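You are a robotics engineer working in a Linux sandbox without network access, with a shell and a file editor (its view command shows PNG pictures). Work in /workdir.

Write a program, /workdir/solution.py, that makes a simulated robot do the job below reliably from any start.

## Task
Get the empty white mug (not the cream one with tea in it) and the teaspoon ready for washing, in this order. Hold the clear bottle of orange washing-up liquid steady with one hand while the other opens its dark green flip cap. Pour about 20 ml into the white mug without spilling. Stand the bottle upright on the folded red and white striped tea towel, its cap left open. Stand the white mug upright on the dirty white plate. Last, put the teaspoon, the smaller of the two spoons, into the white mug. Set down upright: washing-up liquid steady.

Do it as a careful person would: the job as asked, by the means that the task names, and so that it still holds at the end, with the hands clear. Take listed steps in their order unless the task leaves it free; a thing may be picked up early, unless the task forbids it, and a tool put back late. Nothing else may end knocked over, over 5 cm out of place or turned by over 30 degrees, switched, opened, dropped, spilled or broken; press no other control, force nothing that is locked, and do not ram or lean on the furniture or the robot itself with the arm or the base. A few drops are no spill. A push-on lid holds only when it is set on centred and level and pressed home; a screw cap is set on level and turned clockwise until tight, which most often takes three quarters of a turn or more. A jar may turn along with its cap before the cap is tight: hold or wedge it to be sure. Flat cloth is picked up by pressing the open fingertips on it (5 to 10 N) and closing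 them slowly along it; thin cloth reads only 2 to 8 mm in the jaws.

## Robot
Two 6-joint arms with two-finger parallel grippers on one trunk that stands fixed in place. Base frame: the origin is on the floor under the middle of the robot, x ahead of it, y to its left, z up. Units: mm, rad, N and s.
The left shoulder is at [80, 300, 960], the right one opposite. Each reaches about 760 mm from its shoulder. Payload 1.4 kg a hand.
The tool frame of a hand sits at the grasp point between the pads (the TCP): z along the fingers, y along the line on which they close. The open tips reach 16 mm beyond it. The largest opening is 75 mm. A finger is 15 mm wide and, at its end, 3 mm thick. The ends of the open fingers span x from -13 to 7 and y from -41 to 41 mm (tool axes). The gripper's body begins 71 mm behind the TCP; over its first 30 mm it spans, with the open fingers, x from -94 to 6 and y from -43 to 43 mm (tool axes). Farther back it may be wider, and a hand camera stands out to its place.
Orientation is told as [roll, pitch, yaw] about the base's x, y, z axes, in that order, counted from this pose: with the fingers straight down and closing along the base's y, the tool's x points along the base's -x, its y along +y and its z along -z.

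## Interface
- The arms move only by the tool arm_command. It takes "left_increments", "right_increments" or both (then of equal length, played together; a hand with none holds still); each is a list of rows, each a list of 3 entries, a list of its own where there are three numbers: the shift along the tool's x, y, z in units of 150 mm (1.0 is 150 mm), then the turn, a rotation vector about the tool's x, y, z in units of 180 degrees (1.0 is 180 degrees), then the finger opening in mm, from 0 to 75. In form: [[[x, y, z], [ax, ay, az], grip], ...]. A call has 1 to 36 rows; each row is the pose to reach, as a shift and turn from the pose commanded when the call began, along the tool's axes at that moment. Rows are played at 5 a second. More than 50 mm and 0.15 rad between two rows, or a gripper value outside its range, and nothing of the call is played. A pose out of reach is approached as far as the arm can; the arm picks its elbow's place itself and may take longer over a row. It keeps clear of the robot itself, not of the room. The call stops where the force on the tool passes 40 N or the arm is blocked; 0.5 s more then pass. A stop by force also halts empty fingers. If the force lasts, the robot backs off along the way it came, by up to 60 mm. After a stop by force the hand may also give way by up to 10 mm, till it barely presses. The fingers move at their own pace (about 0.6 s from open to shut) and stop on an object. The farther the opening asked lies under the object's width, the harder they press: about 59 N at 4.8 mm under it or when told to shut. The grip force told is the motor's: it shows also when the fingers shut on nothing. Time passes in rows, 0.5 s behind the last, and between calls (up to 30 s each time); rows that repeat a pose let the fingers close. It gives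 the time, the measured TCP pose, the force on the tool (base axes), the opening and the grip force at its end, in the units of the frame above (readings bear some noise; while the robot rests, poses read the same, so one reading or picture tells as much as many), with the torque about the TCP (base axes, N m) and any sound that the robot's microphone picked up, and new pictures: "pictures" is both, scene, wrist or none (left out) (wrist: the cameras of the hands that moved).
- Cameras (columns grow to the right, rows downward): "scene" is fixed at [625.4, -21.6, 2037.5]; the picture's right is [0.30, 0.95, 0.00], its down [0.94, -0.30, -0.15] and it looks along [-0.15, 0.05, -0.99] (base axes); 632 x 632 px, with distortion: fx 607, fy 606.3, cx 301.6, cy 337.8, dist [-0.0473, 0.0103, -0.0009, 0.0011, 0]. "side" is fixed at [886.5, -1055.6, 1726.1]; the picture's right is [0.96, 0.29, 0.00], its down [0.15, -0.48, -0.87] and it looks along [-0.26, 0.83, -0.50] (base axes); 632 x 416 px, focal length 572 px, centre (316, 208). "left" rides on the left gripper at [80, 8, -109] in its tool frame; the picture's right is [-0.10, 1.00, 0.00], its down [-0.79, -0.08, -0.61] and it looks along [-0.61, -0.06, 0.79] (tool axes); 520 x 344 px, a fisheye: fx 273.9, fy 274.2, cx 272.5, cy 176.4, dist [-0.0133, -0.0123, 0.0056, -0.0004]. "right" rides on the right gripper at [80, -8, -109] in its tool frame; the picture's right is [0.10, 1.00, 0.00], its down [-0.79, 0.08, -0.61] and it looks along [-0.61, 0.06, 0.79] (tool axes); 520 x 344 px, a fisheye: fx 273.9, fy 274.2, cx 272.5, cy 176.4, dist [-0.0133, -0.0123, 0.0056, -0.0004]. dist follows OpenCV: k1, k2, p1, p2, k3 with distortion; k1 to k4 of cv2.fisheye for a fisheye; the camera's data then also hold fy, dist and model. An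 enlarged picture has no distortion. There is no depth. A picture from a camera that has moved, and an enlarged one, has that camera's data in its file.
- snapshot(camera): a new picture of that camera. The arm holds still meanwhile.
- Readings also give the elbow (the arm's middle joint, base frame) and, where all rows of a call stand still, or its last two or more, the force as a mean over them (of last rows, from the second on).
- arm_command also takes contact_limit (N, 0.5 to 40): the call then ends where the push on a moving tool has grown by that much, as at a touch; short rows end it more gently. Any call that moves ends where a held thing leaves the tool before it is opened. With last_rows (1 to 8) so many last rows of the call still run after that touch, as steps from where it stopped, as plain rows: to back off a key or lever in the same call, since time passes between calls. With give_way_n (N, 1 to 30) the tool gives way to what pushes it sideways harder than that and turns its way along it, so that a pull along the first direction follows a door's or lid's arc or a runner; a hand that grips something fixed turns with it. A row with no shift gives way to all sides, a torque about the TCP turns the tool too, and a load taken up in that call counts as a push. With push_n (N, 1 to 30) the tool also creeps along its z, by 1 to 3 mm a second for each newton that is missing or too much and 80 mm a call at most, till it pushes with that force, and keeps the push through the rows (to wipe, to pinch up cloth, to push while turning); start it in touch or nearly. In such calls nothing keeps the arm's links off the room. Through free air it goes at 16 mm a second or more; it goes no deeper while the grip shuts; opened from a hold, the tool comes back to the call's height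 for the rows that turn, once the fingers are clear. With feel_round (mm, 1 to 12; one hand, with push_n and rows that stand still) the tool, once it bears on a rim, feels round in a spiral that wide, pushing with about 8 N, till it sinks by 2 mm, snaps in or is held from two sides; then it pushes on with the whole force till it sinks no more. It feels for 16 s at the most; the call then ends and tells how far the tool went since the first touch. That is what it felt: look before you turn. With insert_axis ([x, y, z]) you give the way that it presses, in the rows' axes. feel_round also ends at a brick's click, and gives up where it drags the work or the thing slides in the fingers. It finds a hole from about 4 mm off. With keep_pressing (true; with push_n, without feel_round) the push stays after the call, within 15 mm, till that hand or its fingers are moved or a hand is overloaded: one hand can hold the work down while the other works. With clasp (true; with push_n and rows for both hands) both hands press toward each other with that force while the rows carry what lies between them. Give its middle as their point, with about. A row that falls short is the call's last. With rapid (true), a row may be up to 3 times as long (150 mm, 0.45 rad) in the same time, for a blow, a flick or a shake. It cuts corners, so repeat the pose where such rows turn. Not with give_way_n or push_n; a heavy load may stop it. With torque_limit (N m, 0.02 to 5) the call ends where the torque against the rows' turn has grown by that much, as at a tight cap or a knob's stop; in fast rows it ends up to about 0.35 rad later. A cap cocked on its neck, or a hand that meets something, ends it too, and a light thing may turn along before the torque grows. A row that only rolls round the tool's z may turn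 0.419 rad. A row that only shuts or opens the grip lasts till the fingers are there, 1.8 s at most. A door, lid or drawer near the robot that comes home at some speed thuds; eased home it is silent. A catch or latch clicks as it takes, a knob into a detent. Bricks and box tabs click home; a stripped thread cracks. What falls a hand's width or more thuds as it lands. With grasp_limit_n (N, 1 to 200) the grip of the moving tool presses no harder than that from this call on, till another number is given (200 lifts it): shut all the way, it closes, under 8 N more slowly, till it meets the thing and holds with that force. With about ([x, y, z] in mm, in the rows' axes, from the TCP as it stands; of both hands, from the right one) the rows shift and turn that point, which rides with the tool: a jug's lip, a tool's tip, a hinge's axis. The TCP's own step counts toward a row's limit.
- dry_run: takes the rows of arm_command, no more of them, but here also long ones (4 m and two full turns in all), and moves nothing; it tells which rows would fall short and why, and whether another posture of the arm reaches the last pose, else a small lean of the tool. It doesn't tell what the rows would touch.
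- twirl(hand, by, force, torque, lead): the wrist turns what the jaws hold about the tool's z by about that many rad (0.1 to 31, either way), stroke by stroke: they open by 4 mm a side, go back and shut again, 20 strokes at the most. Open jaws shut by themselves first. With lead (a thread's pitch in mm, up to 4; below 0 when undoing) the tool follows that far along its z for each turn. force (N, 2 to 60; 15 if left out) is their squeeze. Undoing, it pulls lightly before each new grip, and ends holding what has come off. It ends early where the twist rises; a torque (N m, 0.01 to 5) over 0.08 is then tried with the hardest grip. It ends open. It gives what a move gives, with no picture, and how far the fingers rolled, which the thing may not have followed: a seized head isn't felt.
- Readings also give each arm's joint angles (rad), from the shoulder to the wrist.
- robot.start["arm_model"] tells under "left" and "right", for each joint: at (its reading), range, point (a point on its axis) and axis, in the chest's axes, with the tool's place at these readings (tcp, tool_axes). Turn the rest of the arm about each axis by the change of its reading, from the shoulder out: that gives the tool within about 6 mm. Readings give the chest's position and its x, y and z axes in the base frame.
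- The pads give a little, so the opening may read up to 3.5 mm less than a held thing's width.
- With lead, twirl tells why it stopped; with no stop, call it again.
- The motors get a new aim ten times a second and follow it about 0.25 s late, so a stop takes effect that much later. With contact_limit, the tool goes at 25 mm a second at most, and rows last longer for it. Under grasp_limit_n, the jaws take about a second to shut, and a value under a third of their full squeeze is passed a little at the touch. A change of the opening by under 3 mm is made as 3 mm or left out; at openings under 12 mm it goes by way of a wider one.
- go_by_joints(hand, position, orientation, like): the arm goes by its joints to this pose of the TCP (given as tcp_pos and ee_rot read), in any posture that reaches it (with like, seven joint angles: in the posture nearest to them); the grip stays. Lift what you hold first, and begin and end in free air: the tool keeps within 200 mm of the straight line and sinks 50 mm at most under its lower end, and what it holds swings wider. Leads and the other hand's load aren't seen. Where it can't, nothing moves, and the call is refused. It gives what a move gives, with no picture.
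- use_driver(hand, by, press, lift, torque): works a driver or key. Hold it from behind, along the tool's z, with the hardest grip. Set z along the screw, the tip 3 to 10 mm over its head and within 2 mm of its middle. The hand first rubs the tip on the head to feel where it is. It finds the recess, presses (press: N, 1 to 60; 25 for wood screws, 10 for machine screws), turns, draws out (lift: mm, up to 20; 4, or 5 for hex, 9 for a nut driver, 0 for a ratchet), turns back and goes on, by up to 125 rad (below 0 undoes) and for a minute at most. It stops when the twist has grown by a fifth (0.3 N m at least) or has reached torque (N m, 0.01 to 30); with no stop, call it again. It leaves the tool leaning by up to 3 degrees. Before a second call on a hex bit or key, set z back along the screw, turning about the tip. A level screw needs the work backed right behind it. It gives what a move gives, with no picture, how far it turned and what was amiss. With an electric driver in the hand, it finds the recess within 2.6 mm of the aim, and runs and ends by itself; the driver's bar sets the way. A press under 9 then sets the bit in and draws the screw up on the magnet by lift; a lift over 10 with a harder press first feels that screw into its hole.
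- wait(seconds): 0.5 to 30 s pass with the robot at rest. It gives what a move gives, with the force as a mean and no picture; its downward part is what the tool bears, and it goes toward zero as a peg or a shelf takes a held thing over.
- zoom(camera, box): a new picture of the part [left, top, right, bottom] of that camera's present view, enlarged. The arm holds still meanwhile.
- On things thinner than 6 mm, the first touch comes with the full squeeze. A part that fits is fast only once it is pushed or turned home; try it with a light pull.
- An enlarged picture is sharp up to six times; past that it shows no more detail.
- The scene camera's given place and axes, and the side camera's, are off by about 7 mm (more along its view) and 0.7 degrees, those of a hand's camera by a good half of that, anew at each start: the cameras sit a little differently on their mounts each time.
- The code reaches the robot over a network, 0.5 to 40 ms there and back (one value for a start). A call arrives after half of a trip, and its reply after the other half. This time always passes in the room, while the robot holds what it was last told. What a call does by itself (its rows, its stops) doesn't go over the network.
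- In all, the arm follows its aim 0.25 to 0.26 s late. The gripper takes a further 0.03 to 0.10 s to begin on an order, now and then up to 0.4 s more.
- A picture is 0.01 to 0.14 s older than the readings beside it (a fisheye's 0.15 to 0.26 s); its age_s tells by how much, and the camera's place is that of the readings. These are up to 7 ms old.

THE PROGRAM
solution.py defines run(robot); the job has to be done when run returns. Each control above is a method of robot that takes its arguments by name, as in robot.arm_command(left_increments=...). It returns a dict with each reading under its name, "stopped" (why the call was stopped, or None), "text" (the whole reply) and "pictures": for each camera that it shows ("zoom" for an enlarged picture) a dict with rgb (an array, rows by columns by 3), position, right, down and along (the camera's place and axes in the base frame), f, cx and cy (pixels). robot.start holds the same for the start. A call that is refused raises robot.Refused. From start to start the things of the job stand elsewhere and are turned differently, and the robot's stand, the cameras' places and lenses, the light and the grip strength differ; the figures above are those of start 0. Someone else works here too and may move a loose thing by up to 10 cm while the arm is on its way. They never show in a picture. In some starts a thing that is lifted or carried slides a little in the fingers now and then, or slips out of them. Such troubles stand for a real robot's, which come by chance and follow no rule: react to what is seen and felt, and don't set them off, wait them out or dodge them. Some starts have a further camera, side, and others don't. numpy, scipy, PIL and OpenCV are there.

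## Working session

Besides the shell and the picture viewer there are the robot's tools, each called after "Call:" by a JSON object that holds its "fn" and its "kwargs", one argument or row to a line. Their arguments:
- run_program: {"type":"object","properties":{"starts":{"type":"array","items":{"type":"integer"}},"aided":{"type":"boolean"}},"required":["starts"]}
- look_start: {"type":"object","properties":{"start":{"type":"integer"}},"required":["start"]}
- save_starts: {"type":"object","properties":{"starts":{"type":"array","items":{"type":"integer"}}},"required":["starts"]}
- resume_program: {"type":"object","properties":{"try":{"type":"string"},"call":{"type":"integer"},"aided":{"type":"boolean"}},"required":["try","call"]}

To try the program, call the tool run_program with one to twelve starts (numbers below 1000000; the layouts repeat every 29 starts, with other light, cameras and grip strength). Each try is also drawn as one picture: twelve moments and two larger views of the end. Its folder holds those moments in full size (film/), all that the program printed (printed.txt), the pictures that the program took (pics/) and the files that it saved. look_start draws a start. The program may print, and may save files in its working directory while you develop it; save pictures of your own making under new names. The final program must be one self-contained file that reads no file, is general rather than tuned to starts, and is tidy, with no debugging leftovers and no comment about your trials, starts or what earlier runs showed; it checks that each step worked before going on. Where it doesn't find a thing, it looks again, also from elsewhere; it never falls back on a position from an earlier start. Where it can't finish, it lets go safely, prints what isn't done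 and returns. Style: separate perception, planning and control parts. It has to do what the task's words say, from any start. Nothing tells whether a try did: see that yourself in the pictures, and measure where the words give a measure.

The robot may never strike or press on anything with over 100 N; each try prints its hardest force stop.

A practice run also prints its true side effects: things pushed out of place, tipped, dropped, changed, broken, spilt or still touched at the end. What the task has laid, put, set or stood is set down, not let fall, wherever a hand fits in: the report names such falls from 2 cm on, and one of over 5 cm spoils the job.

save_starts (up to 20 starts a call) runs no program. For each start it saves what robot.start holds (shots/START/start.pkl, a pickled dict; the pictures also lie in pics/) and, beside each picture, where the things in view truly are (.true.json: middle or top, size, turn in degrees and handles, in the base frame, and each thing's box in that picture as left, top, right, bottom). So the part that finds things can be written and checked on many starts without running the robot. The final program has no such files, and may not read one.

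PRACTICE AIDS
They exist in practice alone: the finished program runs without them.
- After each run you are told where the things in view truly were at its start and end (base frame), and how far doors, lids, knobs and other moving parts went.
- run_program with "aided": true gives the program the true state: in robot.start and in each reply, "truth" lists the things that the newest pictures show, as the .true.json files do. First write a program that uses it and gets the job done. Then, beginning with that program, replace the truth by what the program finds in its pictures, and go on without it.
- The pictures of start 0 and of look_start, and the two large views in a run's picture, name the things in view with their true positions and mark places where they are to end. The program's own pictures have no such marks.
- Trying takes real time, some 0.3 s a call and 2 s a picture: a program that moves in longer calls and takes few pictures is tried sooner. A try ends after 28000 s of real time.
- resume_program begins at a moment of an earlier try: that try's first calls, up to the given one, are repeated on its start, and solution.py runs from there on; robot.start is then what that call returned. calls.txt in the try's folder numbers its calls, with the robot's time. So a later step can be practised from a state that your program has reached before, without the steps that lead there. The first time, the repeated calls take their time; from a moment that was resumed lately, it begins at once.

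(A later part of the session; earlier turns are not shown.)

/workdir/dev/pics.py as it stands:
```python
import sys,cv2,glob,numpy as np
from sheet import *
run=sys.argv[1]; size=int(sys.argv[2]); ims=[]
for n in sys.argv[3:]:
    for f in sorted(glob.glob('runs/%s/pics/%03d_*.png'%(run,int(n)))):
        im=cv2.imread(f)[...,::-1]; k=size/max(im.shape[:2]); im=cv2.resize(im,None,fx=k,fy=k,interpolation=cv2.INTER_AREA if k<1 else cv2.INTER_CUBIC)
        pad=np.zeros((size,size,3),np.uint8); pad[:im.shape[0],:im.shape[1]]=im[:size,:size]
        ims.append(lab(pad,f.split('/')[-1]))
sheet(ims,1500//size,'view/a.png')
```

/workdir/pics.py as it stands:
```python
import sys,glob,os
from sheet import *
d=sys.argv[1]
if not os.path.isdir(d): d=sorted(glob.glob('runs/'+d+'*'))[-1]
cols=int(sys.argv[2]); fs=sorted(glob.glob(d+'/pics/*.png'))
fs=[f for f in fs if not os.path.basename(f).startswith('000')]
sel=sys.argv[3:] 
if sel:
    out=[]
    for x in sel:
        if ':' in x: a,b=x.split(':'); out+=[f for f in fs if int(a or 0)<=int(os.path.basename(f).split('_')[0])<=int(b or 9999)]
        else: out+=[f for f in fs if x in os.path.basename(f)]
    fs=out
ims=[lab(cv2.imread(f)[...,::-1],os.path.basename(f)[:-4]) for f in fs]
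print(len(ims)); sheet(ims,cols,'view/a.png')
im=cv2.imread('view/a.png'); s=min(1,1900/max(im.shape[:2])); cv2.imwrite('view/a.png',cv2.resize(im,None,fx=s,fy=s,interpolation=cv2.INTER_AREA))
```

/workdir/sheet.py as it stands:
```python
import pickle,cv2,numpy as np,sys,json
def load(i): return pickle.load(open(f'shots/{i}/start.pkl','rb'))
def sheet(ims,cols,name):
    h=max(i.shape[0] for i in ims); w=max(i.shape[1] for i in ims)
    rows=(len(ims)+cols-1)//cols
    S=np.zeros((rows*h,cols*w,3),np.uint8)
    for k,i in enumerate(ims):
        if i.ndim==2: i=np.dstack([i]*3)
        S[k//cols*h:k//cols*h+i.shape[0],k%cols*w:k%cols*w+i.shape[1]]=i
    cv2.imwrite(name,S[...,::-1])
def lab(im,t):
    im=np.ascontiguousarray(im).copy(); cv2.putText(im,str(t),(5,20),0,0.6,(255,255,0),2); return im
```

Call:
{"fn": "run_program", "kwargs": {
  "starts": [55,57,135,132,52,84,49,50,51,53,54,56]
}}

```text
start 55: the program ran to its end; ended at 310 s after 240 calls; force stops 0; side effects: none; picture: runs/061_start55/film.png
truly, at the start (base frame, mm): washing-up liquid bottle middle [536.0, 84.0, 1007.0], turned 113.0 degrees; flip lid middle [537.0, 84.0, 1118.0], turned to -0.0 degrees (shut 0.0, open 150.0); mug middle [408.0, 258.0, 947.0], turned -147.0 degrees; folded tea towel middle [697.0, -6.0, 908.0], turned 158.0 degrees; side plate middle [448.0, -124.0, 910.0], turned -68.0 degrees; teaspoon middle [497.0, -314.0, 907.0], turned 150.0 degrees; tumbler middle [550.0, -570.0, 946.0], turned -90.0 degrees; cutlery drawer middle [559.0, 150.0, 754.0], slid to 0.0 (shut 0.0, open 400.0); food cupboard door middle [374.0, -351.0, 503.0], turned to 0.0 degrees (shut 0.0, open 100.0); mug middle [690.0, -370.0, 947.0], turned -125.0 degrees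; mug middle [730.0, -210.0, 947.0], turned -70.0 degrees; spoon middle [705.0, 335.0, 909.0], turned -16.0 degrees; utensil drawer middle [558.0, 150.0, 600.0], slid to 0.0 (shut 0.0, open 400.0)
truly, at the end (base frame, mm): washing-up liquid bottle middle [691.0, -11.0, 1023.0], turned -172.0 degrees; flip lid middle [695.0, -39.0, 1135.0], turned to 150.0 degrees (shut 0.0, open 150.0); mug middle [425.0, -119.0, 954.0], turned -154.0 degrees; folded tea towel middle [699.0, -6.0, 908.0], turned 158.0 degrees; side plate middle [448.0, -124.0, 910.0], turned -68.0 degrees; teaspoon middle [455.0, -110.0, 973.0], turned 175.0 degrees
truly, parts that move: flip lid turns from 0 (shut) to 150 (open) degrees: -0 at the start, -0 to 150 on the way, 150 at the end; cutlery drawer slides from 0 (shut) to 400 (open) mm: 0 at the start, 0 to 0 on the way, 0 at the end; food cupboard door turns from 0 (shut) to 100 (open) degrees: 0 at the start, 0 to 0 on the way, 0 at the end; utensil drawer slides from 0 (shut) to 400 (open) mm: 0 at the start, 0 to 0 on the way, 0 at the end; kettle lid turns from 0 (shut) to 82 (open) degrees: -0 at the start, -0 to -0 on the way, -0 at the end; kettle switch turns from 0 (shut) to 14 (open) degrees: 0 at the start, 0 to 0 on the way, 0 at the end

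start 57: the program ran to its end; ended at 312 s after 225 calls; force stops 0; side effects: none; picture: runs/061_start57/film.png
truly, at the start (base frame, mm): washing-up liquid bottle middle [444.0, 179.0, 1007.0], turned 83.0 degrees; flip lid middle [445.0, 179.0, 1118.0], turned to -0.0 degrees (shut 0.0, open 150.0); mug middle [498.0, 360.0, 947.0], turned 118.0 degrees; folded tea towel middle [708.0, 32.0, 908.0], turned -176.0 degrees; side plate middle [468.0, -125.0, 910.0], turned 178.0 degrees; teaspoon middle [546.0, -293.0, 907.0], turned -7.0 degrees; cutlery drawer middle [609.0, 200.0, 754.0], slid to 0.0 (shut 0.0, open 400.0); tumbler middle [600.0, -520.0, 946.0], turned -90.0 degrees; food cupboard door middle [424.0, -301.0, 503.0], turned to 0.0 degrees (shut 0.0, open 100.0); utensil drawer middle [608.0, 200.0, 600.0], slid to 0.0 (shut 0.0, open 400.0); mug middle [740.0, -320.0, 947.0], turned -125.0 degrees
truly, at the end (base frame, mm): washing-up liquid bottle middle [699.0, 28.0, 1023.0], turned 151.0 degrees; flip lid middle [685.0, 4.0, 1137.0], turned to 142.5 degrees (shut 0.0, open 150.0); mug middle [465.0, -115.0, 954.0], turned 101.0 degrees; folded tea towel middle [709.0, 31.0, 908.0], turned -176.0 degrees; side plate middle [468.0, -125.0, 910.0], turned 178.0 degrees; teaspoon middle [460.0, -157.0, 979.0], turned 45.0 degrees; tumbler middle [600.0, -520.0, 946.0], turned -90.0 degrees
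truly, parts that move: flip lid turns from 0 (shut) to 150 (open) degrees: -0 at the start, -0 to 142.5 on the way, 142.5 at the end; cutlery drawer slides from 0 (shut) to 400 (open) mm: 0 at the start, 0 to 0 on the way, 0 at the end; food cupboard door turns from 0 (shut) to 100 (open) degrees: 0 at the start, 0 to 0 on the way, 0 at the end; utensil drawer slides from 0 (shut) to 400 (open) mm: 0 at the start, 0 to 0 on the way, 0 at the end; kettle switch turns from 0 (shut) to 14 (open) degrees: 0 at the start, 0 to 0 on the way, 0 at the end; kettle lid turns from 0 (shut) to 82 (open) degrees: -0 at the start, -0 to -0 on the way, -0 at the end

start 135: the program ran to its end; ended at 444 s after 322 calls; force stops 0; side effects: none; picture: runs/061_start135/film.png
truly, at the start (base frame, mm): washing-up liquid bottle middle [560.0, 196.0, 1007.0], turned 38.0 degrees; flip lid middle [561.0, 195.0, 1118.0], turned to -0.0 degrees (shut 0.0, open 150.0); mug middle [503.0, 405.0, 947.0], turned 166.0 degrees; folded tea towel middle [764.0, 24.0, 908.0], turned -99.0 degrees; side plate middle [497.0, -120.0, 910.0], turned -119.0 degrees; teaspoon middle [549.0, -367.0, 907.0], turned -84.0 degrees; cutlery drawer middle [609.0, 150.0, 754.0], slid to 0.0 (shut 0.0, open 400.0); tumbler middle [600.0, -570.0, 946.0], turned -90.0 degrees; food cupboard door middle [424.0, -351.0, 503.0], turned to 0.0 degrees (shut 0.0, open 100.0); utensil drawer middle [608.0, 150.0, 600.0], slid to 0.0 (shut 0.0, open 400.0); mug middle [740.0, -370.0, 947.0], turned -125.0 degrees
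truly, at the end (base frame, mm): washing-up liquid bottle middle [745.0, 35.0, 1023.0], turned 161.0 degrees; flip lid middle [735.0, 9.0, 1135.0], turned to 150.0 degrees (shut 0.0, open 150.0); mug middle [480.0, -118.0, 954.0], turned 159.0 degrees; folded tea towel middle [765.0, 24.0, 908.0], turned -99.0 degrees; side plate middle [497.0, -120.0, 910.0], turned -119.0 degrees; teaspoon middle [514.0, -111.0, 977.0], turned -134.0 degrees
truly, parts that move: flip lid turns from 0 (shut) to 150 (open) degrees: -0 at the start, -0 to 150 on the way, 150 at the end; cutlery drawer slides from 0 (shut) to 400 (open) mm: 0 at the start, 0 to 0 on the way, 0 at the end; food cupboard door turns from 0 (shut) to 100 (open) degrees: 0 at the start, 0 to 0 on the way, 0 at the end; utensil drawer slides from 0 (shut) to 400 (open) mm: 0 at the start, 0 to 0 on the way, 0 at the end; kettle lid turns from 0 (shut) to 82 (open) degrees: -0 at the start, -0 to -0 on the way, -0 at the end; kettle switch turns from 0 (shut) to 14 (open) degrees: 0 at the start, 0 to 0 on the way, 0 at the end

start 132: the program ran to its end; ended at 288 s after 204 calls; force stops 0; side effects: none; picture: runs/061_start132/film.png
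truly, at the start (base frame, mm): washing-up liquid bottle middle [453.0, 53.0, 1007.0], turned -107.0 degrees; flip lid middle [452.0, 53.0, 1118.0], turned to -0.0 degrees (shut 0.0, open 150.0); mug middle [495.0, 346.0, 947.0], turned 25.0 degrees; folded tea towel middle [753.0, -2.0, 908.0], turned -33.0 degrees; side plate middle [530.0, -120.0, 910.0], turned -90.0 degrees; teaspoon middle [598.0, -341.0, 907.0], turned 68.0 degrees; cutlery drawer middle [609.0, 150.0, 754.0], slid to 0.0 (shut 0.0, open 400.0); food cupboard door middle [424.0, -351.0, 503.0], turned to 0.0 degrees (shut 0.0, open 100.0); tumbler middle [600.0, -570.0, 946.0], turned -90.0 degrees; utensil drawer middle [608.0, 150.0, 600.0], slid to 0.0 (shut 0.0, open 400.0); mug middle [740.0, -370.0, 947.0], turned -125.0 degrees
truly, at the end (base frame, mm): washing-up liquid bottle middle [744.0, -5.0, 1023.0], turned -151.0 degrees; flip lid middle [757.0, -30.0, 1136.0], turned to 147.1 degrees (shut 0.0, open 150.0); mug middle [549.0, -102.0, 954.0], turned 27.0 degrees; folded tea towel middle [755.0, -1.0, 908.0], turned -32.0 degrees; side plate middle [530.0, -120.0, 910.0], turned -90.0 degrees; teaspoon middle [549.0, -97.0, 976.0], turned -136.0 degrees
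truly, parts that move: flip lid turns from 0 (shut) to 150 (open) degrees: -0 at the start, -0 to 147.1 on the way, 147.1 at the end; cutlery drawer slides from 0 (shut) to 400 (open) mm: 0 at the start, 0 to 0 on the way, 0 at the end; food cupboard door turns from 0 (shut) to 100 (open) degrees: 0 at the start, 0 to 0 on the way, 0 at the end; utensil drawer slides from 0 (shut) to 400 (open) mm: 0 at the start, 0 to 0 on the way, 0 at the end; kettle lid turns from 0 (shut) to 82 (open) degrees: -0 at the start, -0 to -0 on the way, -0 at the end; kettle switch turns from 0 (shut) to 14 (open) degrees: 0 at the start, 0 to 0 on the way, 0 at the end

start 52: the program ran to its end; ended at 1251 s after 793 calls; force stops 0; side effects: none; picture: runs/061_start52/film.png
truly, at the start (base frame, mm): washing-up liquid bottle middle [588.0, 99.0, 1007.0], turned -61.0 degrees; flip lid middle [587.0, 98.0, 1118.0], turned to -0.0 degrees (shut 0.0, open 150.0); mug middle [554.0, 238.0, 947.0], turned 169.0 degrees; folded tea towel middle [770.0, 2.0, 908.0], turned -27.0 degrees; side plate middle [487.0, -171.0, 910.0], turned -90.0 degrees; teaspoon middle [496.0, -377.0, 907.0], turned 89.0 degrees; cutlery drawer middle [609.0, 150.0, 754.0], slid to 0.0 (shut 0.0, open 400.0); tumbler middle [600.0, -570.0, 946.0], turned -90.0 degrees; food cupboard door middle [424.0, -351.0, 503.0], turned to 0.0 degrees (shut 0.0, open 100.0); utensil drawer middle [608.0, 150.0, 600.0], slid to 0.0 (shut 0.0, open 400.0); mug middle [740.0, -370.0, 947.0], turned -125.0 degrees
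truly, at the end (base frame, mm): washing-up liquid bottle middle [750.0, 11.0, 1023.0], turned 158.0 degrees; flip lid middle [739.0, -15.0, 1136.0], turned to 144.1 degrees (shut 0.0, open 150.0); mug middle [470.0, -155.0, 954.0], turned 166.0 degrees; folded tea towel middle [772.0, 1.0, 908.0], turned -27.0 degrees; side plate middle [487.0, -171.0, 910.0], turned -90.0 degrees; teaspoon middle [533.0, -228.0, 917.0], turned -172.0 degrees
truly, parts that move: flip lid turns from 0 (shut) to 150 (open) degrees: -0 at the start, -0 to 144.1 on the way, 144.1 at the end; cutlery drawer slides from 0 (shut) to 400 (open) mm: 0 at the start, 0 to 0 on the way, 0 at the end; food cupboard door turns from 0 (shut) to 100 (open) degrees: 0 at the start, 0 to 0 on the way, 0 at the end; utensil drawer slides from 0 (shut) to 400 (open) mm: 0 at the start, 0 to 0 on the way, 0 at the end; kettle lid turns from 0 (shut) to 82 (open) degrees: -0 at the start, -0 to -0 on the way, -0 at the end; kettle switch turns from 0 (shut) to 14 (open) degrees: 0 at the start, 0 to 0 on the way, 0 at the end
the spoon where it was
Looking again, as the right hand does not see the spoon where it was.
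[377] NOTSEEN spoon (423,-256,899,2) 0.36  [] yNone tNone
[396] NOTSEEN spoon (387,-217,900,84) 0.32  [] yNone tNone
[412] NOTSEEN spoon (424,-257,899,-1) 0.34  [] yNone tNone
[425] TROUBLE the right hand does not see the spoon where it was
Looking again, as the right hand does not see the spoon where it was.
[438] NOTSEEN spoon (426,-257,899,-1) 0.37  [] yNone tNone
[465] NOTSEEN spoon (424,-257,900,0) 0.35  [] yNone tNone
[474] TROUBLE no hand can take the spoon where it is
Looking again, as no hand can take the spoon where it is.
[484] NOTSEEN spoon (425,-257,900,-1) 0.37  [] yNone tNone
[511] NOTSEEN spoon (425,-257,899,-1) 0.37  [] yNone tNone
[520] TROUBLE no hand can take the spoon where it is
Looking again, as no hand can take the spoon where it is.
[530] NOTSEEN spoon (425,-257,899,-1) 0.37  [] yNone tNone
[559] NOTSEEN spoon (426,-257,900,-1) 0.36  [] yNone tNone
[568] TROUBLE no hand can take the spoon where it is
Looking again, as no hand can take the spoon where it is.
[578] NOTSEEN spoon (426,-257,899,-1) 0.37  [] yNone tNone
[595] NOTSEEN spoon (820,-481,899,11) 0.31  [] yNone tNone
[611] NOTSEEN spoon (426,-257,899,-1) 0.36  [] yNone tNone
[620] TROUBLE no hand can take the spoon where it is
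Looking again, as no hand can take the spoon where it is.
[630] NOTSEEN spoon (426,-257,899,-1) 0.38  [] yNone tNone
[647] NOTSEEN spoon (850,-274,900,-30) 0.35  [] yNone tNone
[676] TROUBLE the right hand does not see the spoon where it was
Looking again, as the right hand does not see the spoon where it was.
[689] NOTSEEN spoon (426,-257,900,-1) 0.37  [] yNone tNone
[702] NOTSEEN spoon (439,-461,899,-137) 0.33  [] yNone tNone
[710] NOTSEEN spoon (548,-262,900,128) 0.32  [] yNone tNone
[711] TROUBLE the spoon is not to be seen
Looking again, as the spoon is not to be seen.
[721] NOTSEEN spoon (426,-257,900,-1) 0.36  [] yNone tNone
[734] NOTSEEN spoon (437,-460,900,-137) 0.34  [] yNone tNone
[744] NOTSEEN spoon (558,-275,899,125) 0.31  [] yNone tNone
[745] TROUBLE the spoon is not to be seen
Looking again, as the spoon is not to be seen.
[755] NOTSEEN spoon (424,-257,899,-1) 0.38  [] yNone tNone
[768] NOTSEEN spoon (437,-461,900,-137) 0.31  [] yNone tNone
[784] NOTSEEN spoon (425,-257,900,-1) 0.36  [] yNone tNone
[793] TROUBLE no hand can take the spoon where it is
Looking again, as no hand can take the spoon where it is.
Not done: put the teaspoon into the mug

start 84: the program ran to its end; ended at 299 s after 227 calls; force stops 0; side effects: none; picture: runs/061_start84/film.png
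truly, at the start (base frame, mm): washing-up liquid bottle middle [536.0, 84.0, 1007.0], turned 113.0 degrees; flip lid middle [537.0, 84.0, 1118.0], turned to -0.0 degrees (shut 0.0, open 150.0); mug middle [408.0, 258.0, 947.0], turned -147.0 degrees; folded tea towel middle [697.0, -6.0, 908.0], turned 158.0 degrees; side plate middle [448.0, -124.0, 910.0], turned -68.0 degrees; teaspoon middle [497.0, -314.0, 907.0], turned 150.0 degrees; cutlery drawer middle [559.0, 150.0, 754.0], slid to 0.0 (shut 0.0, open 400.0); tumbler middle [550.0, -570.0, 946.0], turned -90.0 degrees; food cupboard door middle [374.0, -351.0, 503.0], turned to 0.0 degrees (shut 0.0, open 100.0); mug middle [690.0, -370.0, 947.0], turned -125.0 degrees; mug middle [730.0, -210.0, 947.0], turned -70.0 degrees; spoon middle [705.0, 335.0, 909.0], turned -16.0 degrees; utensil drawer middle [558.0, 150.0, 600.0], slid to 0.0 (shut 0.0, open 400.0)
truly, at the end (base frame, mm): washing-up liquid bottle middle [693.0, -10.0, 1023.0], turned -130.0 degrees; flip lid middle [714.0, -28.0, 1135.0], turned to 148.0 degrees (shut 0.0, open 150.0); mug middle [437.0, -122.0, 954.0], turned -146.0 degrees; folded tea towel middle [699.0, -5.0, 908.0], turned 158.0 degrees; side plate middle [448.0, -124.0, 910.0], turned -68.0 degrees; teaspoon middle [464.0, -116.0, 973.0], turned -179.0 degrees
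truly, parts that move: flip lid turns from 0 (shut) to 150 (open) degrees: -0 at the start, -0 to 148 on the way, 148 at the end; cutlery drawer slides from 0 (shut) to 400 (open) mm: 0 at the start, 0 to 0 on the way, 0 at the end; food cupboard door turns from 0 (shut) to 100 (open) degrees: 0 at the start, 0 to 0 on the way, 0 at the end; utensil drawer slides from 0 (shut) to 400 (open) mm: 0 at the start, 0 to 0 on the way, 0 at the end; kettle lid turns from 0 (shut) to 82 (open) degrees: -0 at the start, -0 to -0 on the way, -0 at the end; kettle switch turns from 0 (shut) to 14 (open) degrees: 0 at the start, 0 to 0 on the way, 0 at the end

start 49: the program ran to its end; ended at 251 s after 191 calls; force stops 0; side effects: none; picture: runs/061_start49/film.png
truly, at the start (base frame, mm): washing-up liquid bottle middle [509.0, 217.0, 1007.0], turned 164.0 degrees; flip lid middle [509.0, 218.0, 1118.0], turned to -0.0 degrees (shut 0.0, open 150.0); mug middle [482.0, 412.0, 947.0], turned 120.0 degrees; folded tea towel middle [771.0, 70.0, 908.0], turned -3.0 degrees; side plate middle [480.0, -70.0, 910.0], turned -90.0 degrees; teaspoon middle [512.0, -228.0, 907.0], turned 10.0 degrees; cutlery drawer middle [559.0, 200.0, 754.0], slid to 0.0 (shut 0.0, open 400.0); tumbler middle [550.0, -520.0, 946.0], turned -90.0 degrees; food cupboard door middle [374.0, -301.0, 503.0], turned to 0.0 degrees (shut 0.0, open 100.0); utensil drawer middle [558.0, 200.0, 600.0], slid to 0.0 (shut 0.0, open 400.0); mug middle [690.0, -320.0, 947.0], turned -125.0 degrees; spoon middle [705.0, 385.0, 909.0], turned -16.0 degrees; mug middle [730.0, -160.0, 947.0], turned -70.0 degrees
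truly, at the end (base frame, mm): washing-up liquid bottle middle [765.0, 80.0, 1023.0], turned 161.0 degrees; flip lid middle [756.0, 54.0, 1137.0], turned to 139.3 degrees (shut 0.0, open 150.0); mug middle [472.0, -49.0, 954.0], turned 125.0 degrees; folded tea towel middle [772.0, 70.0, 908.0], turned -3.0 degrees; side plate middle [480.0, -70.0, 910.0], turned -90.0 degrees; teaspoon middle [468.0, -44.0, 978.0], turned -45.0 degrees; tumbler middle [550.0, -520.0, 946.0], turned -90.0 degrees; mug middle [690.0, -320.0, 947.0], turned -125.0 degrees
truly, parts that move: flip lid turns from 0 (shut) to 150 (open) degrees: -0 at the start, -0 to 139.3 on the way, 139.3 at the end; cutlery drawer slides from 0 (shut) to 400 (open) mm: 0 at the start, 0 to 0 on the way, 0 at the end; food cupboard door turns from 0 (shut) to 100 (open) degrees: 0 at the start, 0 to 0 on the way, 0 at the end; utensil drawer slides from 0 (shut) to 400 (open) mm: 0 at the start, 0 to 0 on the way, 0 at the end; kettle lid turns from 0 (shut) to 82 (open) degrees: -0 at the start, -0 to -0 on the way, -0 at the end; kettle switch turns from 0 (shut) to 14 (open) degrees: 0 at the start, 0 to 0 on the way, 0 at the end

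start 50: the program ran to its end; ended at 399 s after 290 calls; force stops 0; side effects: none; picture: runs/061_start50/film.png
truly, at the start (base frame, mm): washing-up liquid bottle middle [519.0, 217.0, 1007.0], turned 103.0 degrees; flip lid middle [520.0, 217.0, 1118.0], turned to -0.0 degrees (shut 0.0, open 150.0); mug middle [579.0, 368.0, 947.0], turned 73.0 degrees; folded tea towel middle [787.0, 75.0, 908.0], turned 90.0 degrees; side plate middle [601.0, -149.0, 910.0], turned 94.0 degrees; teaspoon middle [588.0, -361.0, 907.0], turned -115.0 degrees; cutlery drawer middle [659.0, 200.0, 754.0], slid to 0.0 (shut 0.0, open 400.0); tumbler middle [650.0, -520.0, 946.0], turned -90.0 degrees; food cupboard door middle [474.0, -301.0, 503.0], turned to 0.0 degrees (shut 0.0, open 100.0); utensil drawer middle [658.0, 200.0, 600.0], slid to 0.0 (shut 0.0, open 400.0); mug middle [790.0, -320.0, 947.0], turned -125.0 degrees; spoon middle [805.0, 385.0, 909.0], turned -16.0 degrees
truly, at the end (base frame, mm): washing-up liquid bottle middle [773.0, 84.0, 1023.0], turned 168.0 degrees; flip lid middle [768.0, 56.0, 1135.0], turned to 149.2 degrees (shut 0.0, open 150.0); mug middle [607.0, -139.0, 954.0], turned 39.0 degrees; folded tea towel middle [790.0, 74.0, 908.0], turned 90.0 degrees; side plate middle [601.0, -149.0, 910.0], turned 94.0 degrees; teaspoon middle [588.0, -171.0, 976.0], turned 83.0 degrees
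truly, parts that move: flip lid turns from 0 (shut) to 150 (open) degrees: -0 at the start, -0 to 149.2 on the way, 149.2 at the end; cutlery drawer slides from 0 (shut) to 400 (open) mm: 0 at the start, 0 to 0 on the way, 0 at the end; food cupboard door turns from 0 (shut) to 100 (open) degrees: 0 at the start, 0 to 0 on the way, 0 at the end; utensil drawer slides from 0 (shut) to 400 (open) mm: 0 at the start, 0 to 0 on the way, 0 at the end; kettle switch turns from 0 (shut) to 14 (open) degrees: 0 at the start, 0 to 0 on the way, 0 at the end; kettle lid turns from 0 (shut) to 82 (open) degrees: -0 at the start, -0 to -0 on the way, -0 at the end

start 51: the program ran to its end; ended at 334 s after 241 calls; force stops 0; side effects: none; picture: runs/061_start51/film.png
truly, at the start (base frame, mm): washing-up liquid bottle middle [493.0, 80.0, 1007.0], turned 111.0 degrees; flip lid middle [494.0, 80.0, 1118.0], turned to -0.0 degrees (shut 0.0, open 150.0); mug middle [435.0, 295.0, 947.0], turned 109.0 degrees; folded tea towel middle [776.0, -1.0, 908.0], turned -37.0 degrees; side plate middle [478.0, -177.0, 910.0], turned 175.0 degrees; teaspoon middle [583.0, -389.0, 907.0], turned 3.0 degrees; cutlery drawer middle [609.0, 150.0, 754.0], slid to 0.0 (shut 0.0, open 400.0); tumbler middle [600.0, -570.0, 946.0], turned -90.0 degrees; food cupboard door middle [424.0, -351.0, 503.0], turned to 0.0 degrees (shut 0.0, open 100.0); utensil drawer middle [608.0, 150.0, 600.0], slid to 0.0 (shut 0.0, open 400.0); mug middle [740.0, -370.0, 947.0], turned -125.0 degrees
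truly, at the end (base frame, mm): washing-up liquid bottle middle [744.0, 10.0, 1023.0], turned 160.0 degrees; flip lid middle [734.0, -15.0, 1137.0], turned to 140.1 degrees (shut 0.0, open 150.0); mug middle [469.0, -166.0, 954.0], turned 106.0 degrees; folded tea towel middle [778.0, -2.0, 908.0], turned -37.0 degrees; side plate middle [478.0, -177.0, 910.0], turned 175.0 degrees; teaspoon middle [479.0, -206.0, 978.0], turned 112.0 degrees
truly, parts that move: flip lid turns from 0 (shut) to 150 (open) degrees: -0 at the start, -0 to 140.1 on the way, 140.1 at the end; cutlery drawer slides from 0 (shut) to 400 (open) mm: 0 at the start, 0 to 0 on the way, 0 at the end; food cupboard door turns from 0 (shut) to 100 (open) degrees: 0 at the start, 0 to 0 on the way, 0 at the end; utensil drawer slides from 0 (shut) to 400 (open) mm: 0 at the start, 0 to 0 on the way, 0 at the end; kettle lid turns from 0 (shut) to 82 (open) degrees: -0 at the start, -0 to -0 on the way, -0 at the end; kettle switch turns from 0 (shut) to 14 (open) degrees: 0 at the start, 0 to 0 on the way, 0 at the end

start 53: the program ran to its end; ended at 247 s after 187 calls; force stops 0; side effects: none; picture: runs/061_start53/film.png
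truly, at the start (base frame, mm): washing-up liquid bottle middle [477.0, 102.0, 1007.0], turned 153.0 degrees; flip lid middle [478.0, 103.0, 1118.0], turned to -0.0 degrees (shut 0.0, open 150.0); mug middle [513.0, 278.0, 947.0], turned 129.0 degrees; folded tea towel middle [748.0, -42.0, 908.0], turned -157.0 degrees; side plate middle [519.0, -180.0, 910.0], turned 96.0 degrees; teaspoon middle [520.0, -357.0, 907.0], turned -23.0 degrees; cutlery drawer middle [559.0, 100.0, 754.0], slid to 0.0 (shut 0.0, open 400.0); food cupboard door middle [374.0, -401.0, 503.0], turned to 0.0 degrees (shut 0.0, open 100.0); tumbler middle [550.0, -620.0, 946.0], turned -90.0 degrees; mug middle [690.0, -420.0, 947.0], turned -125.0 degrees; mug middle [730.0, -260.0, 947.0], turned -70.0 degrees; utensil drawer middle [558.0, 100.0, 600.0], slid to 0.0 (shut 0.0, open 400.0); spoon middle [705.0, 285.0, 909.0], turned -16.0 degrees; fork middle [725.0, 375.0, 911.0], turned 18.0 degrees
truly, at the end (base frame, mm): washing-up liquid bottle middle [721.0, -35.0, 1023.0], turned 154.0 degrees; flip lid middle [709.0, -60.0, 1135.0], turned to 148.5 degrees (shut 0.0, open 150.0); mug middle [500.0, -156.0, 954.0], turned 119.0 degrees; folded tea towel middle [751.0, -43.0, 908.0], turned -157.0 degrees; side plate middle [519.0, -180.0, 910.0], turned 96.0 degrees; teaspoon middle [517.0, -145.0, 980.0], turned -93.0 degrees; mug middle [690.0, -420.0, 947.0], turned -125.0 degrees
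truly, parts that move: flip lid turns from 0 (shut) to 150 (open) degrees: -0 at the start, -0 to 148.5 on the way, 148.5 at the end; cutlery drawer slides from 0 (shut) to 400 (open) mm: 0 at the start, 0 to 0 on the way, 0 at the end; food cupboard door turns from 0 (shut) to 100 (open) degrees: 0 at the start, 0 to 0 on the way, 0 at the end; utensil drawer slides from 0 (shut) to 400 (open) mm: 0 at the start, 0 to 0 on the way, 0 at the end; kettle switch turns from 0 (shut) to 14 (open) degrees: 0 at the start, 0 to 0 on the way, 0 at the end; kettle lid turns from 0 (shut) to 82 (open) degrees: -0 at the start, -0 to -0 on the way, -0 at the end

start 54: the program ran to its end; ended at 254 s after 189 calls; force stops 0; side effects: none; picture: runs/061_start54/film.png
truly, at the start (base frame, mm): washing-up liquid bottle middle [440.0, 145.0, 1007.0], turned -80.0 degrees; flip lid middle [439.0, 145.0, 1118.0], turned to -0.0 degrees (shut 0.0, open 150.0); mug middle [512.0, 340.0, 947.0], turned 100.0 degrees; folded tea towel middle [720.0, 20.0, 908.0], turned -90.0 degrees; side plate middle [485.0, -71.0, 910.0], turned -178.0 degrees; teaspoon middle [453.0, -300.0, 907.0], turned -93.0 degrees; cutlery drawer middle [609.0, 150.0, 754.0], slid to 0.0 (shut 0.0, open 400.0); tumbler middle [600.0, -570.0, 946.0], turned -90.0 degrees; food cupboard door middle [424.0, -351.0, 503.0], turned to 0.0 degrees (shut 0.0, open 100.0); utensil drawer middle [608.0, 150.0, 600.0], slid to 0.0 (shut 0.0, open 400.0); mug middle [740.0, -370.0, 947.0], turned -125.0 degrees
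truly, at the end (base frame, mm): washing-up liquid bottle middle [713.0, 27.0, 1023.0], turned -152.0 degrees; flip lid middle [726.0, 2.0, 1135.0], turned to 150.0 degrees (shut 0.0, open 150.0); mug middle [483.0, -49.0, 954.0], turned 100.0 degrees; folded tea towel middle [722.0, 21.0, 908.0], turned -90.0 degrees; side plate middle [485.0, -71.0, 910.0], turned -178.0 degrees; teaspoon middle [503.0, -49.0, 978.0], turned -135.0 degrees
truly, parts that move: flip lid turns from 0 (shut) to 150 (open) degrees: -0 at the start, -0 to 150 on the way, 150 at the end; cutlery drawer slides from 0 (shut) to 400 (open) mm: 0 at the start, 0 to 0 on the way, 0 at the end; food cupboard door turns from 0 (shut) to 100 (open) degrees: 0 at the start, 0 to 0 on the way, 0 at the end; utensil drawer slides from 0 (shut) to 400 (open) mm: 0 at the start, 0 to 0 on the way, 0 at the end; kettle lid turns from 0 (shut) to 82 (open) degrees: -0 at the start, -0 to -0 on the way, -0 at the end; kettle switch turns from 0 (shut) to 14 (open) degrees: 0 at the start, 0 to 0 on the way, 0 at the end

start 56: the program ran to its end; ended at 228 s after 168 calls; force stops 0; side effects: none; picture: runs/061_start56/film.png
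truly, at the start (base frame, mm): washing-up liquid bottle middle [440.0, 129.0, 1007.0], turned -97.0 degrees; flip lid middle [439.0, 129.0, 1118.0], turned to -0.0 degrees (shut 0.0, open 150.0); mug middle [522.0, 305.0, 947.0], turned -16.0 degrees; folded tea towel middle [721.0, 59.0, 908.0], turned -112.0 degrees; side plate middle [480.0, -70.0, 910.0], turned -90.0 degrees; teaspoon middle [421.0, -272.0, 907.0], turned 60.0 degrees; cutlery drawer middle [559.0, 200.0, 754.0], slid to 0.0 (shut 0.0, open 400.0); tumbler middle [550.0, -520.0, 946.0], turned -90.0 degrees; food cupboard door middle [374.0, -301.0, 503.0], turned to 0.0 degrees (shut 0.0, open 100.0); utensil drawer middle [558.0, 200.0, 600.0], slid to 0.0 (shut 0.0, open 400.0); mug middle [690.0, -320.0, 947.0], turned -125.0 degrees; spoon middle [705.0, 385.0, 909.0], turned -16.0 degrees; mug middle [730.0, -160.0, 947.0], turned -70.0 degrees
truly, at the end (base frame, mm): washing-up liquid bottle middle [710.0, 61.0, 1023.0], turned -152.0 degrees; flip lid middle [723.0, 36.0, 1135.0], turned to 150.0 degrees (shut 0.0, open 150.0); mug middle [499.0, -67.0, 954.0], turned -18.0 degrees; folded tea towel middle [722.0, 60.0, 908.0], turned -112.0 degrees; side plate middle [480.0, -70.0, 910.0], turned -90.0 degrees; teaspoon middle [505.0, -64.0, 979.0], turned -176.0 degrees; tumbler middle [550.0, -520.0, 946.0], turned -90.0 degrees; mug middle [690.0, -320.0, 947.0], turned -125.0 degrees
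truly, parts that move: flip lid turns from 0 (shut) to 150 (open) degrees: -0 at the start, -0 to 150 on the way, 150 at the end; cutlery drawer slides from 0 (shut) to 400 (open) mm: 0 at the start, 0 to 0 on the way, 0 at the end; food cupboard door turns from 0 (shut) to 100 (open) degrees: 0 at the start, 0 to 0 on the way, 0 at the end; utensil drawer slides from 0 (shut) to 400 (open) mm: 0 at the start, 0 to 0 on the way, 0 at the end; kettle lid turns from 0 (shut) to 82 (open) degrees: -0 at the start, -0 to -0 on the way, -0 at the end; kettle switch turns from 0 (shut) to 14 (open) degrees: 0 at the start, 0 to 0 on the way, 0 at the end
```

```bash
cd /workdir; export PYTHONPATH=$PYTHONPATH:.:dev; sed -n 1,75p runs/061_start52/said.txt | cut -c1-150; grep -c . runs/061_start*/said.txt | tr '\n' ' '; grep TROUBLE runs/061_start{55,57,135,132,84,49,50,51,53,54,56}/said.txt
```

```text
[5 9s] note plate (486,-168,900,0) 0.83  
[5 9s] note towel (766,4,900,65) 0.90  
[6 9s] note bottle (588,99,900,-57) 0.53 lid 0 [] yNone tNone
[7 9s] note mug (572,234,899,171) 0.90  [] yNone tNone
[8 9s] tint 0.07 n29
[9 9s] note spoon (497,-373,900,89) 0.74  [] yNone tNone
[34 66s] gripped right bottle NECK y61 p0 gap 32.9 miss [0.1 0.6 1.4]
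[40 70s] lifted bottle w 2.6 z 932.0 gap 32.5
[51 79s] set bottle (604,118,900,-101) miss [6.9 4.6 0.5]
[57 88s] note bottle (607,119,900,-106) 0.62 lid 0 [] yNone tNone
[75 120s] gripped right bottle  y73 p0 gap 45.5 miss [ 0.5 -0.2 -0.5]
[82 126s] lifted bottle w 2.0 z 941.0 gap 45.1
[94 137s] set bottle (502,142,900,-92) miss [ 6.9  7.1 40.6]
[108 156s] pinch 29.0
[115 174s] lid 132
[120 180s] lifted bottle w 1.1 z 940.0 gap 44.8
[129 186s] confirm mug 73 0.81/0.80
[139 193s] TROUBLE the bottle has slid in the fingers
[139 193s] watch 0.33 [ 11.3 -45.8   0.3] [ 5.9  1.7 -0.9]
[158 208s] set bottle (604,112,900,-169) miss [ 4.3 -0.4 -0.7]
[163 216s] note bottle (597,116,900,-167) 0.55 lid 132 [] yNone tNone
[188 256s] gripped left bottle  y13 p0 gap 45.5 miss [ 1.1 -0.8  0.5]
[194 260s] lifted bottle w 2.8 z 930.0 gap 45.5
[196 261s] confirm mug 73 0.80/0.80
[206 268s] watch 0.36 [ 3.1 -2.3 -0.3] [-0.3 -1.  -0. ]
[215 280s] tint 1.54 n29
[220 284s] confirm towel 71 0.42/0.48
[228 290s] set bottle (752,9,916,160) miss [ 5.  -1.7 -3.5]
[234 298s] note bottle (749,11,916,158) 0.63 lid 132 [] yNone tNone
[249 327s] gripped left mug  y-39 p30 gap 8.0 miss [ 0.3 -1.3  0.6]
[255 331s] lifted mug w 2.1 z 937.0 gap 7.7
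[264 338s] confirm plate 71 0.88/0.88
[270 343s] set mug (486,-168,906,172) miss [-3.9 -0.5  5.5]
[276 350s] note mug (487,-156,906,165) 0.86  [] yNone tNone
[296 386s] gripped right spoon  y-60 p87 gap 8.0 miss [ 0.6 -2.  -4.4]
[297 388s] lifted spoon w 0.0 z 933.0 gap 8.0
[300 394s] TROUBLE the spoon has slipped
[313 400s] NOTSEEN spoon (424,-257,900,-1) 0.36  [] yNone tNone
[330 446s] NOTSEEN spoon (600,-490,900,89) 0.21  [] yNone tNone
[342 464s] note spoon (587,-345,899,-64) 0.44  [] yNone tNone
[350 469s] NOTSEEN spoon (426,-257,899,-1) 0.37  [] yNone tNone
[359 493s] mouth change 0.000
[363 500s] TROUBLE the right hand does not see the spoon where it was
[363 500s] sight right spoon 0.16 [-11.1 -23.5   1.1] [-0.4  0.  -2.2] sd [5.6 5.9 4.5] chi 2
[377 506s] NOTSEEN spoon (423,-256,899,2) 0.36  [] yNone tNone
[396 554s] NOTSEEN spoon (387,-217,900,84) 0.32  [] yNone tNone
[404 569s] note spoon (608,-343,900,-66) 0.49  [] yNone tNone
[412 574s] NOTSEEN spoon (424,-257,899,-1) 0.34  [] yNone tNone
[421 597s] mouth change 0.000
[425 604s] TROUBLE the right hand does not see the spoon where it was
[425 604s] sight right spoon 0.12 [ 7.5  8.4 10.1] [ 0.  -0.7 -4.4] sd [5.5 6.1 4.5] chi 2
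[438 609s] NOTSEEN spoon (426,-257,899,-1) 0.37  [] yNone tNone
[457 658s] note spoon (709,-337,899,-111) 0.42  [] yNone tNone
[465 663s] NOTSEEN spoon (424,-257,900,0) 0.35  [] yNone tNone
[474 687s] mouth change 0.000
[474 687s] TROUBLE no hand can take the spoon where it is
[484 687s] NOTSEEN spoon (425,-257,900,-1) 0.37  [] yNone tNone
[503 737s] note spoon (708,-335,900,-111) 0.38  [] yNone tNone
[511 741s] NOTSEEN spoon (425,-257,899,-1) 0.37  [] yNone tNone
[520 766s] mouth change 0.000
[520 766s] TROUBLE no hand can take the spoon where it is
[530 766s] NOTSEEN spoon (425,-257,899,-1) 0.37  [] yNone tNone
[551 819s] note spoon (707,-328,899,-111) 0.40  [] yNone tNone
[559 823s] NOTSEEN spoon (426,-257,900,-1) 0.36  [] yNone tNone
[568 847s] mouth change 0.000
[568 847s] TROUBLE no hand can take the spoon where it is
[578 847s] NOTSEEN spoon (426,-257,899,-1) 0.37  [] yNone tNone
[595 896s] NOTSEEN spoon (820,-481,899,11) 0.31  [] yNone tNone
[603 912s] note spoon (813,-299,899,-111) 0.51  [] yNone tNone
[611 916s] NOTSEEN spoon (426,-257,899,-1) 0.36  [] yNone tNone
[620 940s] mouth change 0.000
[620 940s] TROUBLE no hand can take the spoon where it is
[630 940s] NOTSEEN spoon (426,-257,899,-1) 0.38  [] yNone tNone
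[647 990s] NOTSEEN spoon (850,-274,900,-30) 0.35  [] yNone tNone
[655 1005s] note spoon (837,-230,899,-108) 0.46  [] yNone tNone
runs/061_start132/said.txt:30 runs/061_start135/said.txt:42 runs/061_start49/said.txt:28 runs/061_start50/said.txt:40 runs/061_start51/said.txt:34 runs/061_start52/said.txt:94 runs/061_start53/said.txt:29 runs/061_start54/said.txt:31 runs/061_start55/said.txt:33 runs/061_start56/said.txt:26 runs/061_start57/said.txt:33 runs/061_start84/said.txt:33 
```

```bash
cd /workdir; ls runs/061_start52/pics/*.png | xargs -n1 basename | sed 's/.png//' | tr '\n' ' ' | cut -c1-1500
```

```text
000_left 000_right 000_scene 000_side 006_scene 007_zoom 008_zoom 009_zoom 010_zoom 015_left 021_right 027_right 031_zoom 040_zoom 069_scene 070_zoom 071_zoom 072_zoom 073_zoom 078_right 082_right 088_right 118_left 121_zoom 126_zoom 139_zoom 154_scene 164_zoom 189_scene 190_zoom 191_zoom 192_zoom 193_zoom 196_left 201_right 206_left 210_left 215_left 226_scene 236_zoom 246_zoom 251_scene 264_scene 265_zoom 266_zoom 267_zoom 271_left 274_left 297_scene 307_scene 308_zoom 309_zoom 310_zoom 311_zoom 315_right 318_right 339_scene 340_zoom 341_zoom 342_zoom 343_zoom 344_zoom 345_zoom 346_zoom 347_zoom 348_zoom 351_left 356_left 360_right 362_zoom 364_zoom 367_zoom 371_right 373_zoom 375_zoom 377_zoom 379_zoom 381_zoom 382_zoom 384_zoom 385_zoom 386_zoom 387_zoom 388_zoom 391_left 395_right 397_zoom 402_right 407_scene 408_zoom 409_zoom 410_zoom 411_zoom 412_zoom 413_zoom 414_zoom 415_zoom 416_zoom 419_left 424_left 428_right 430_zoom 432_zoom 434_zoom 436_zoom 441_right 443_zoom 445_zoom 447_zoom 448_zoom 449_zoom 450_zoom 451_zoom 452_zoom 453_zoom 456_left 461_right 463_zoom 467_right 471_scene 472_zoom 473_zoom 474_zoom 475_zoom 476_zoom 477_zoom 478_zoom 479_zoom 480_zoom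 483_left 487_left 492_right 494_zoom 496_zoom 498_zoom 500_zoom 502_zoom 503_zoom 504_zoom 505_zoom 506_zoom 507_zoom 508_zoom 511_left 516_right 518_zoom 519_scene 520_zoom 521_zoom 522_zoom 523_zoom 524_zoom 525_zoom 526_zoom 527_zoom 528_zoom 531_left 535_left 540_right 542_zoom 544_zoom 546_zoom 548_zoom
```

```bash
cd /workdir; export PYTHONPATH=$PYTHONPATH:.:dev; python3 dev/pics.py 061_start52 375 164 307 339 341 342 343 344 345 360 371 381 382; grep -n "^29[5-9] \|^30[0-4] " runs/061_start52/trace.txt | cut -c1-260
```

```text
223:295 384.9 r 3 glide<bear_down<grip at [ 492.7 -422.2  914.3] y-73 p85 lag [  1.6   0.5 -14. ] [ 0.1  1.5  0.6 -1.3 -0.  -0.1] q [-19  42  60  74  93  72] w 0.0 b [ 0.   0.1 -0.4  0.1  0.   0.1] F [ 3.2 -1.6  7.6] gap 14.0  
224:296 386.2 r 3 fingers<grip<hold<put_spoon_in<run<run at [ 491.6 -421.5  914.3] y-75 p86 lag [  2.8  -0.2 -14. ] [ 0.1  1.5  0.6 -1.5  0.1  0.3] q [-19  42  60  74  93  71] w 0.0 b [ 0.   0.1 -0.4  0.1  0.   0.1] F [ 2.3 -0.9  6.6] gap 8.0  
225:297 387.8 r 5 glide<lift<lift<carry at [ 493.4 -422.6  943.1] y-89 p85 lag [ 1.3  0.9 -2.2] [ 0.2  0.9 -1.   0.6  0.1  0.5] q [-19  45  49  83  94  72] w 0.0 b [ 0.   0.1 -0.4  0.1  0.   0.1] F [-11.7   3.2  -3.8] gap 8.0  spoon@[] yNone tNone
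226:299 392.8 l H regain<_check<_send<go at [ 323.   300.9 1175.6] y0 p21 lag [ 1.3 -0.3 -1.5] [-0.   0.3  0.  -0.  -0.1  0.1] q [  0 -40 109  42  89   0] w 0.0 b [-0.1  0.3  0.  -0.1 -0.1  0.1] F [-0.6 -0.7  0.6] gap 31.8  
227:300 393.5 r H regain<_check<_send<go at [ 511.9 -215.5 1144.3] y29 p25 lag [0.4 0.2 1.8] [-0.   0.1 -0.4  0.1 -0.1  0.2] q [ 0  3 85 29 63 13] w 0.0 b [-0.   0.2 -0.5  0.1 -0.1  0.2] F [-5.9  0.4 -4.7] gap 0.0  spoon@[] yNone tNone
228:300 393.5 r 22 go<carry<put_spoon_in<run<run at [ 511.9 -215.5 1144.3] y29 p25 lag [-17.4  68.2  -5.4] [  7.3  -8.6  25.  -36.3  -9.7 -18.2] q [ 0  3 85 29 63 13] w 0.0 b [-0.   0.2 -0.5  0.1 -0.1  0.2] F [-5.9  0.4 -4.7] gap 0.0  spoon@[] yNone tNone
229:301 395.7 r 3 fingers<release<let_go<clear_hands<run<run<<module> at [ 511.7 -216.4 1145.2] y29 p25 lag [0.7 1.1 0.9] [ 0.1  0.2 -0.4  0.1 -0.1  0.2] q [ 0  3 85 29 63 13] w 0.0 b [-0.   0.2 -0.5  0.1 -0.1  0.2] F [-0.4  0.5  0.2] gap 26.9  
230:302 397.8 r 8 glide<withdraw<let_go<clear_hands at [ 513.  -214.6 1198.2] y29 p24 lag [ 0.2  0.8 -3.8] [-0.   0.4 -0.1  0.4 -0.4 -0.1] q [ 0  8 68 41 63 12] w 0.0 b [-0.   0.2 -0.5  0.1 -0.1  0.2] F [-6.2 -0.2 -6. ] gap 26.9  
231:303 400.0 r 8 go<withdraw<let_go<clear_hands<run at [ 321.8 -301.3 1179. ] y0 p21 lag [-1.3 -1.1 -5. ] [ 0.3 -0.3  0.8  0.2  0.9 -0. ] q [  0 -40 108  43  89   0] w 0.0 b [-0.1  0.1 -0.   0.  -0.1  0.2] F [1.  0.9 1.7] gap 26.9  
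```

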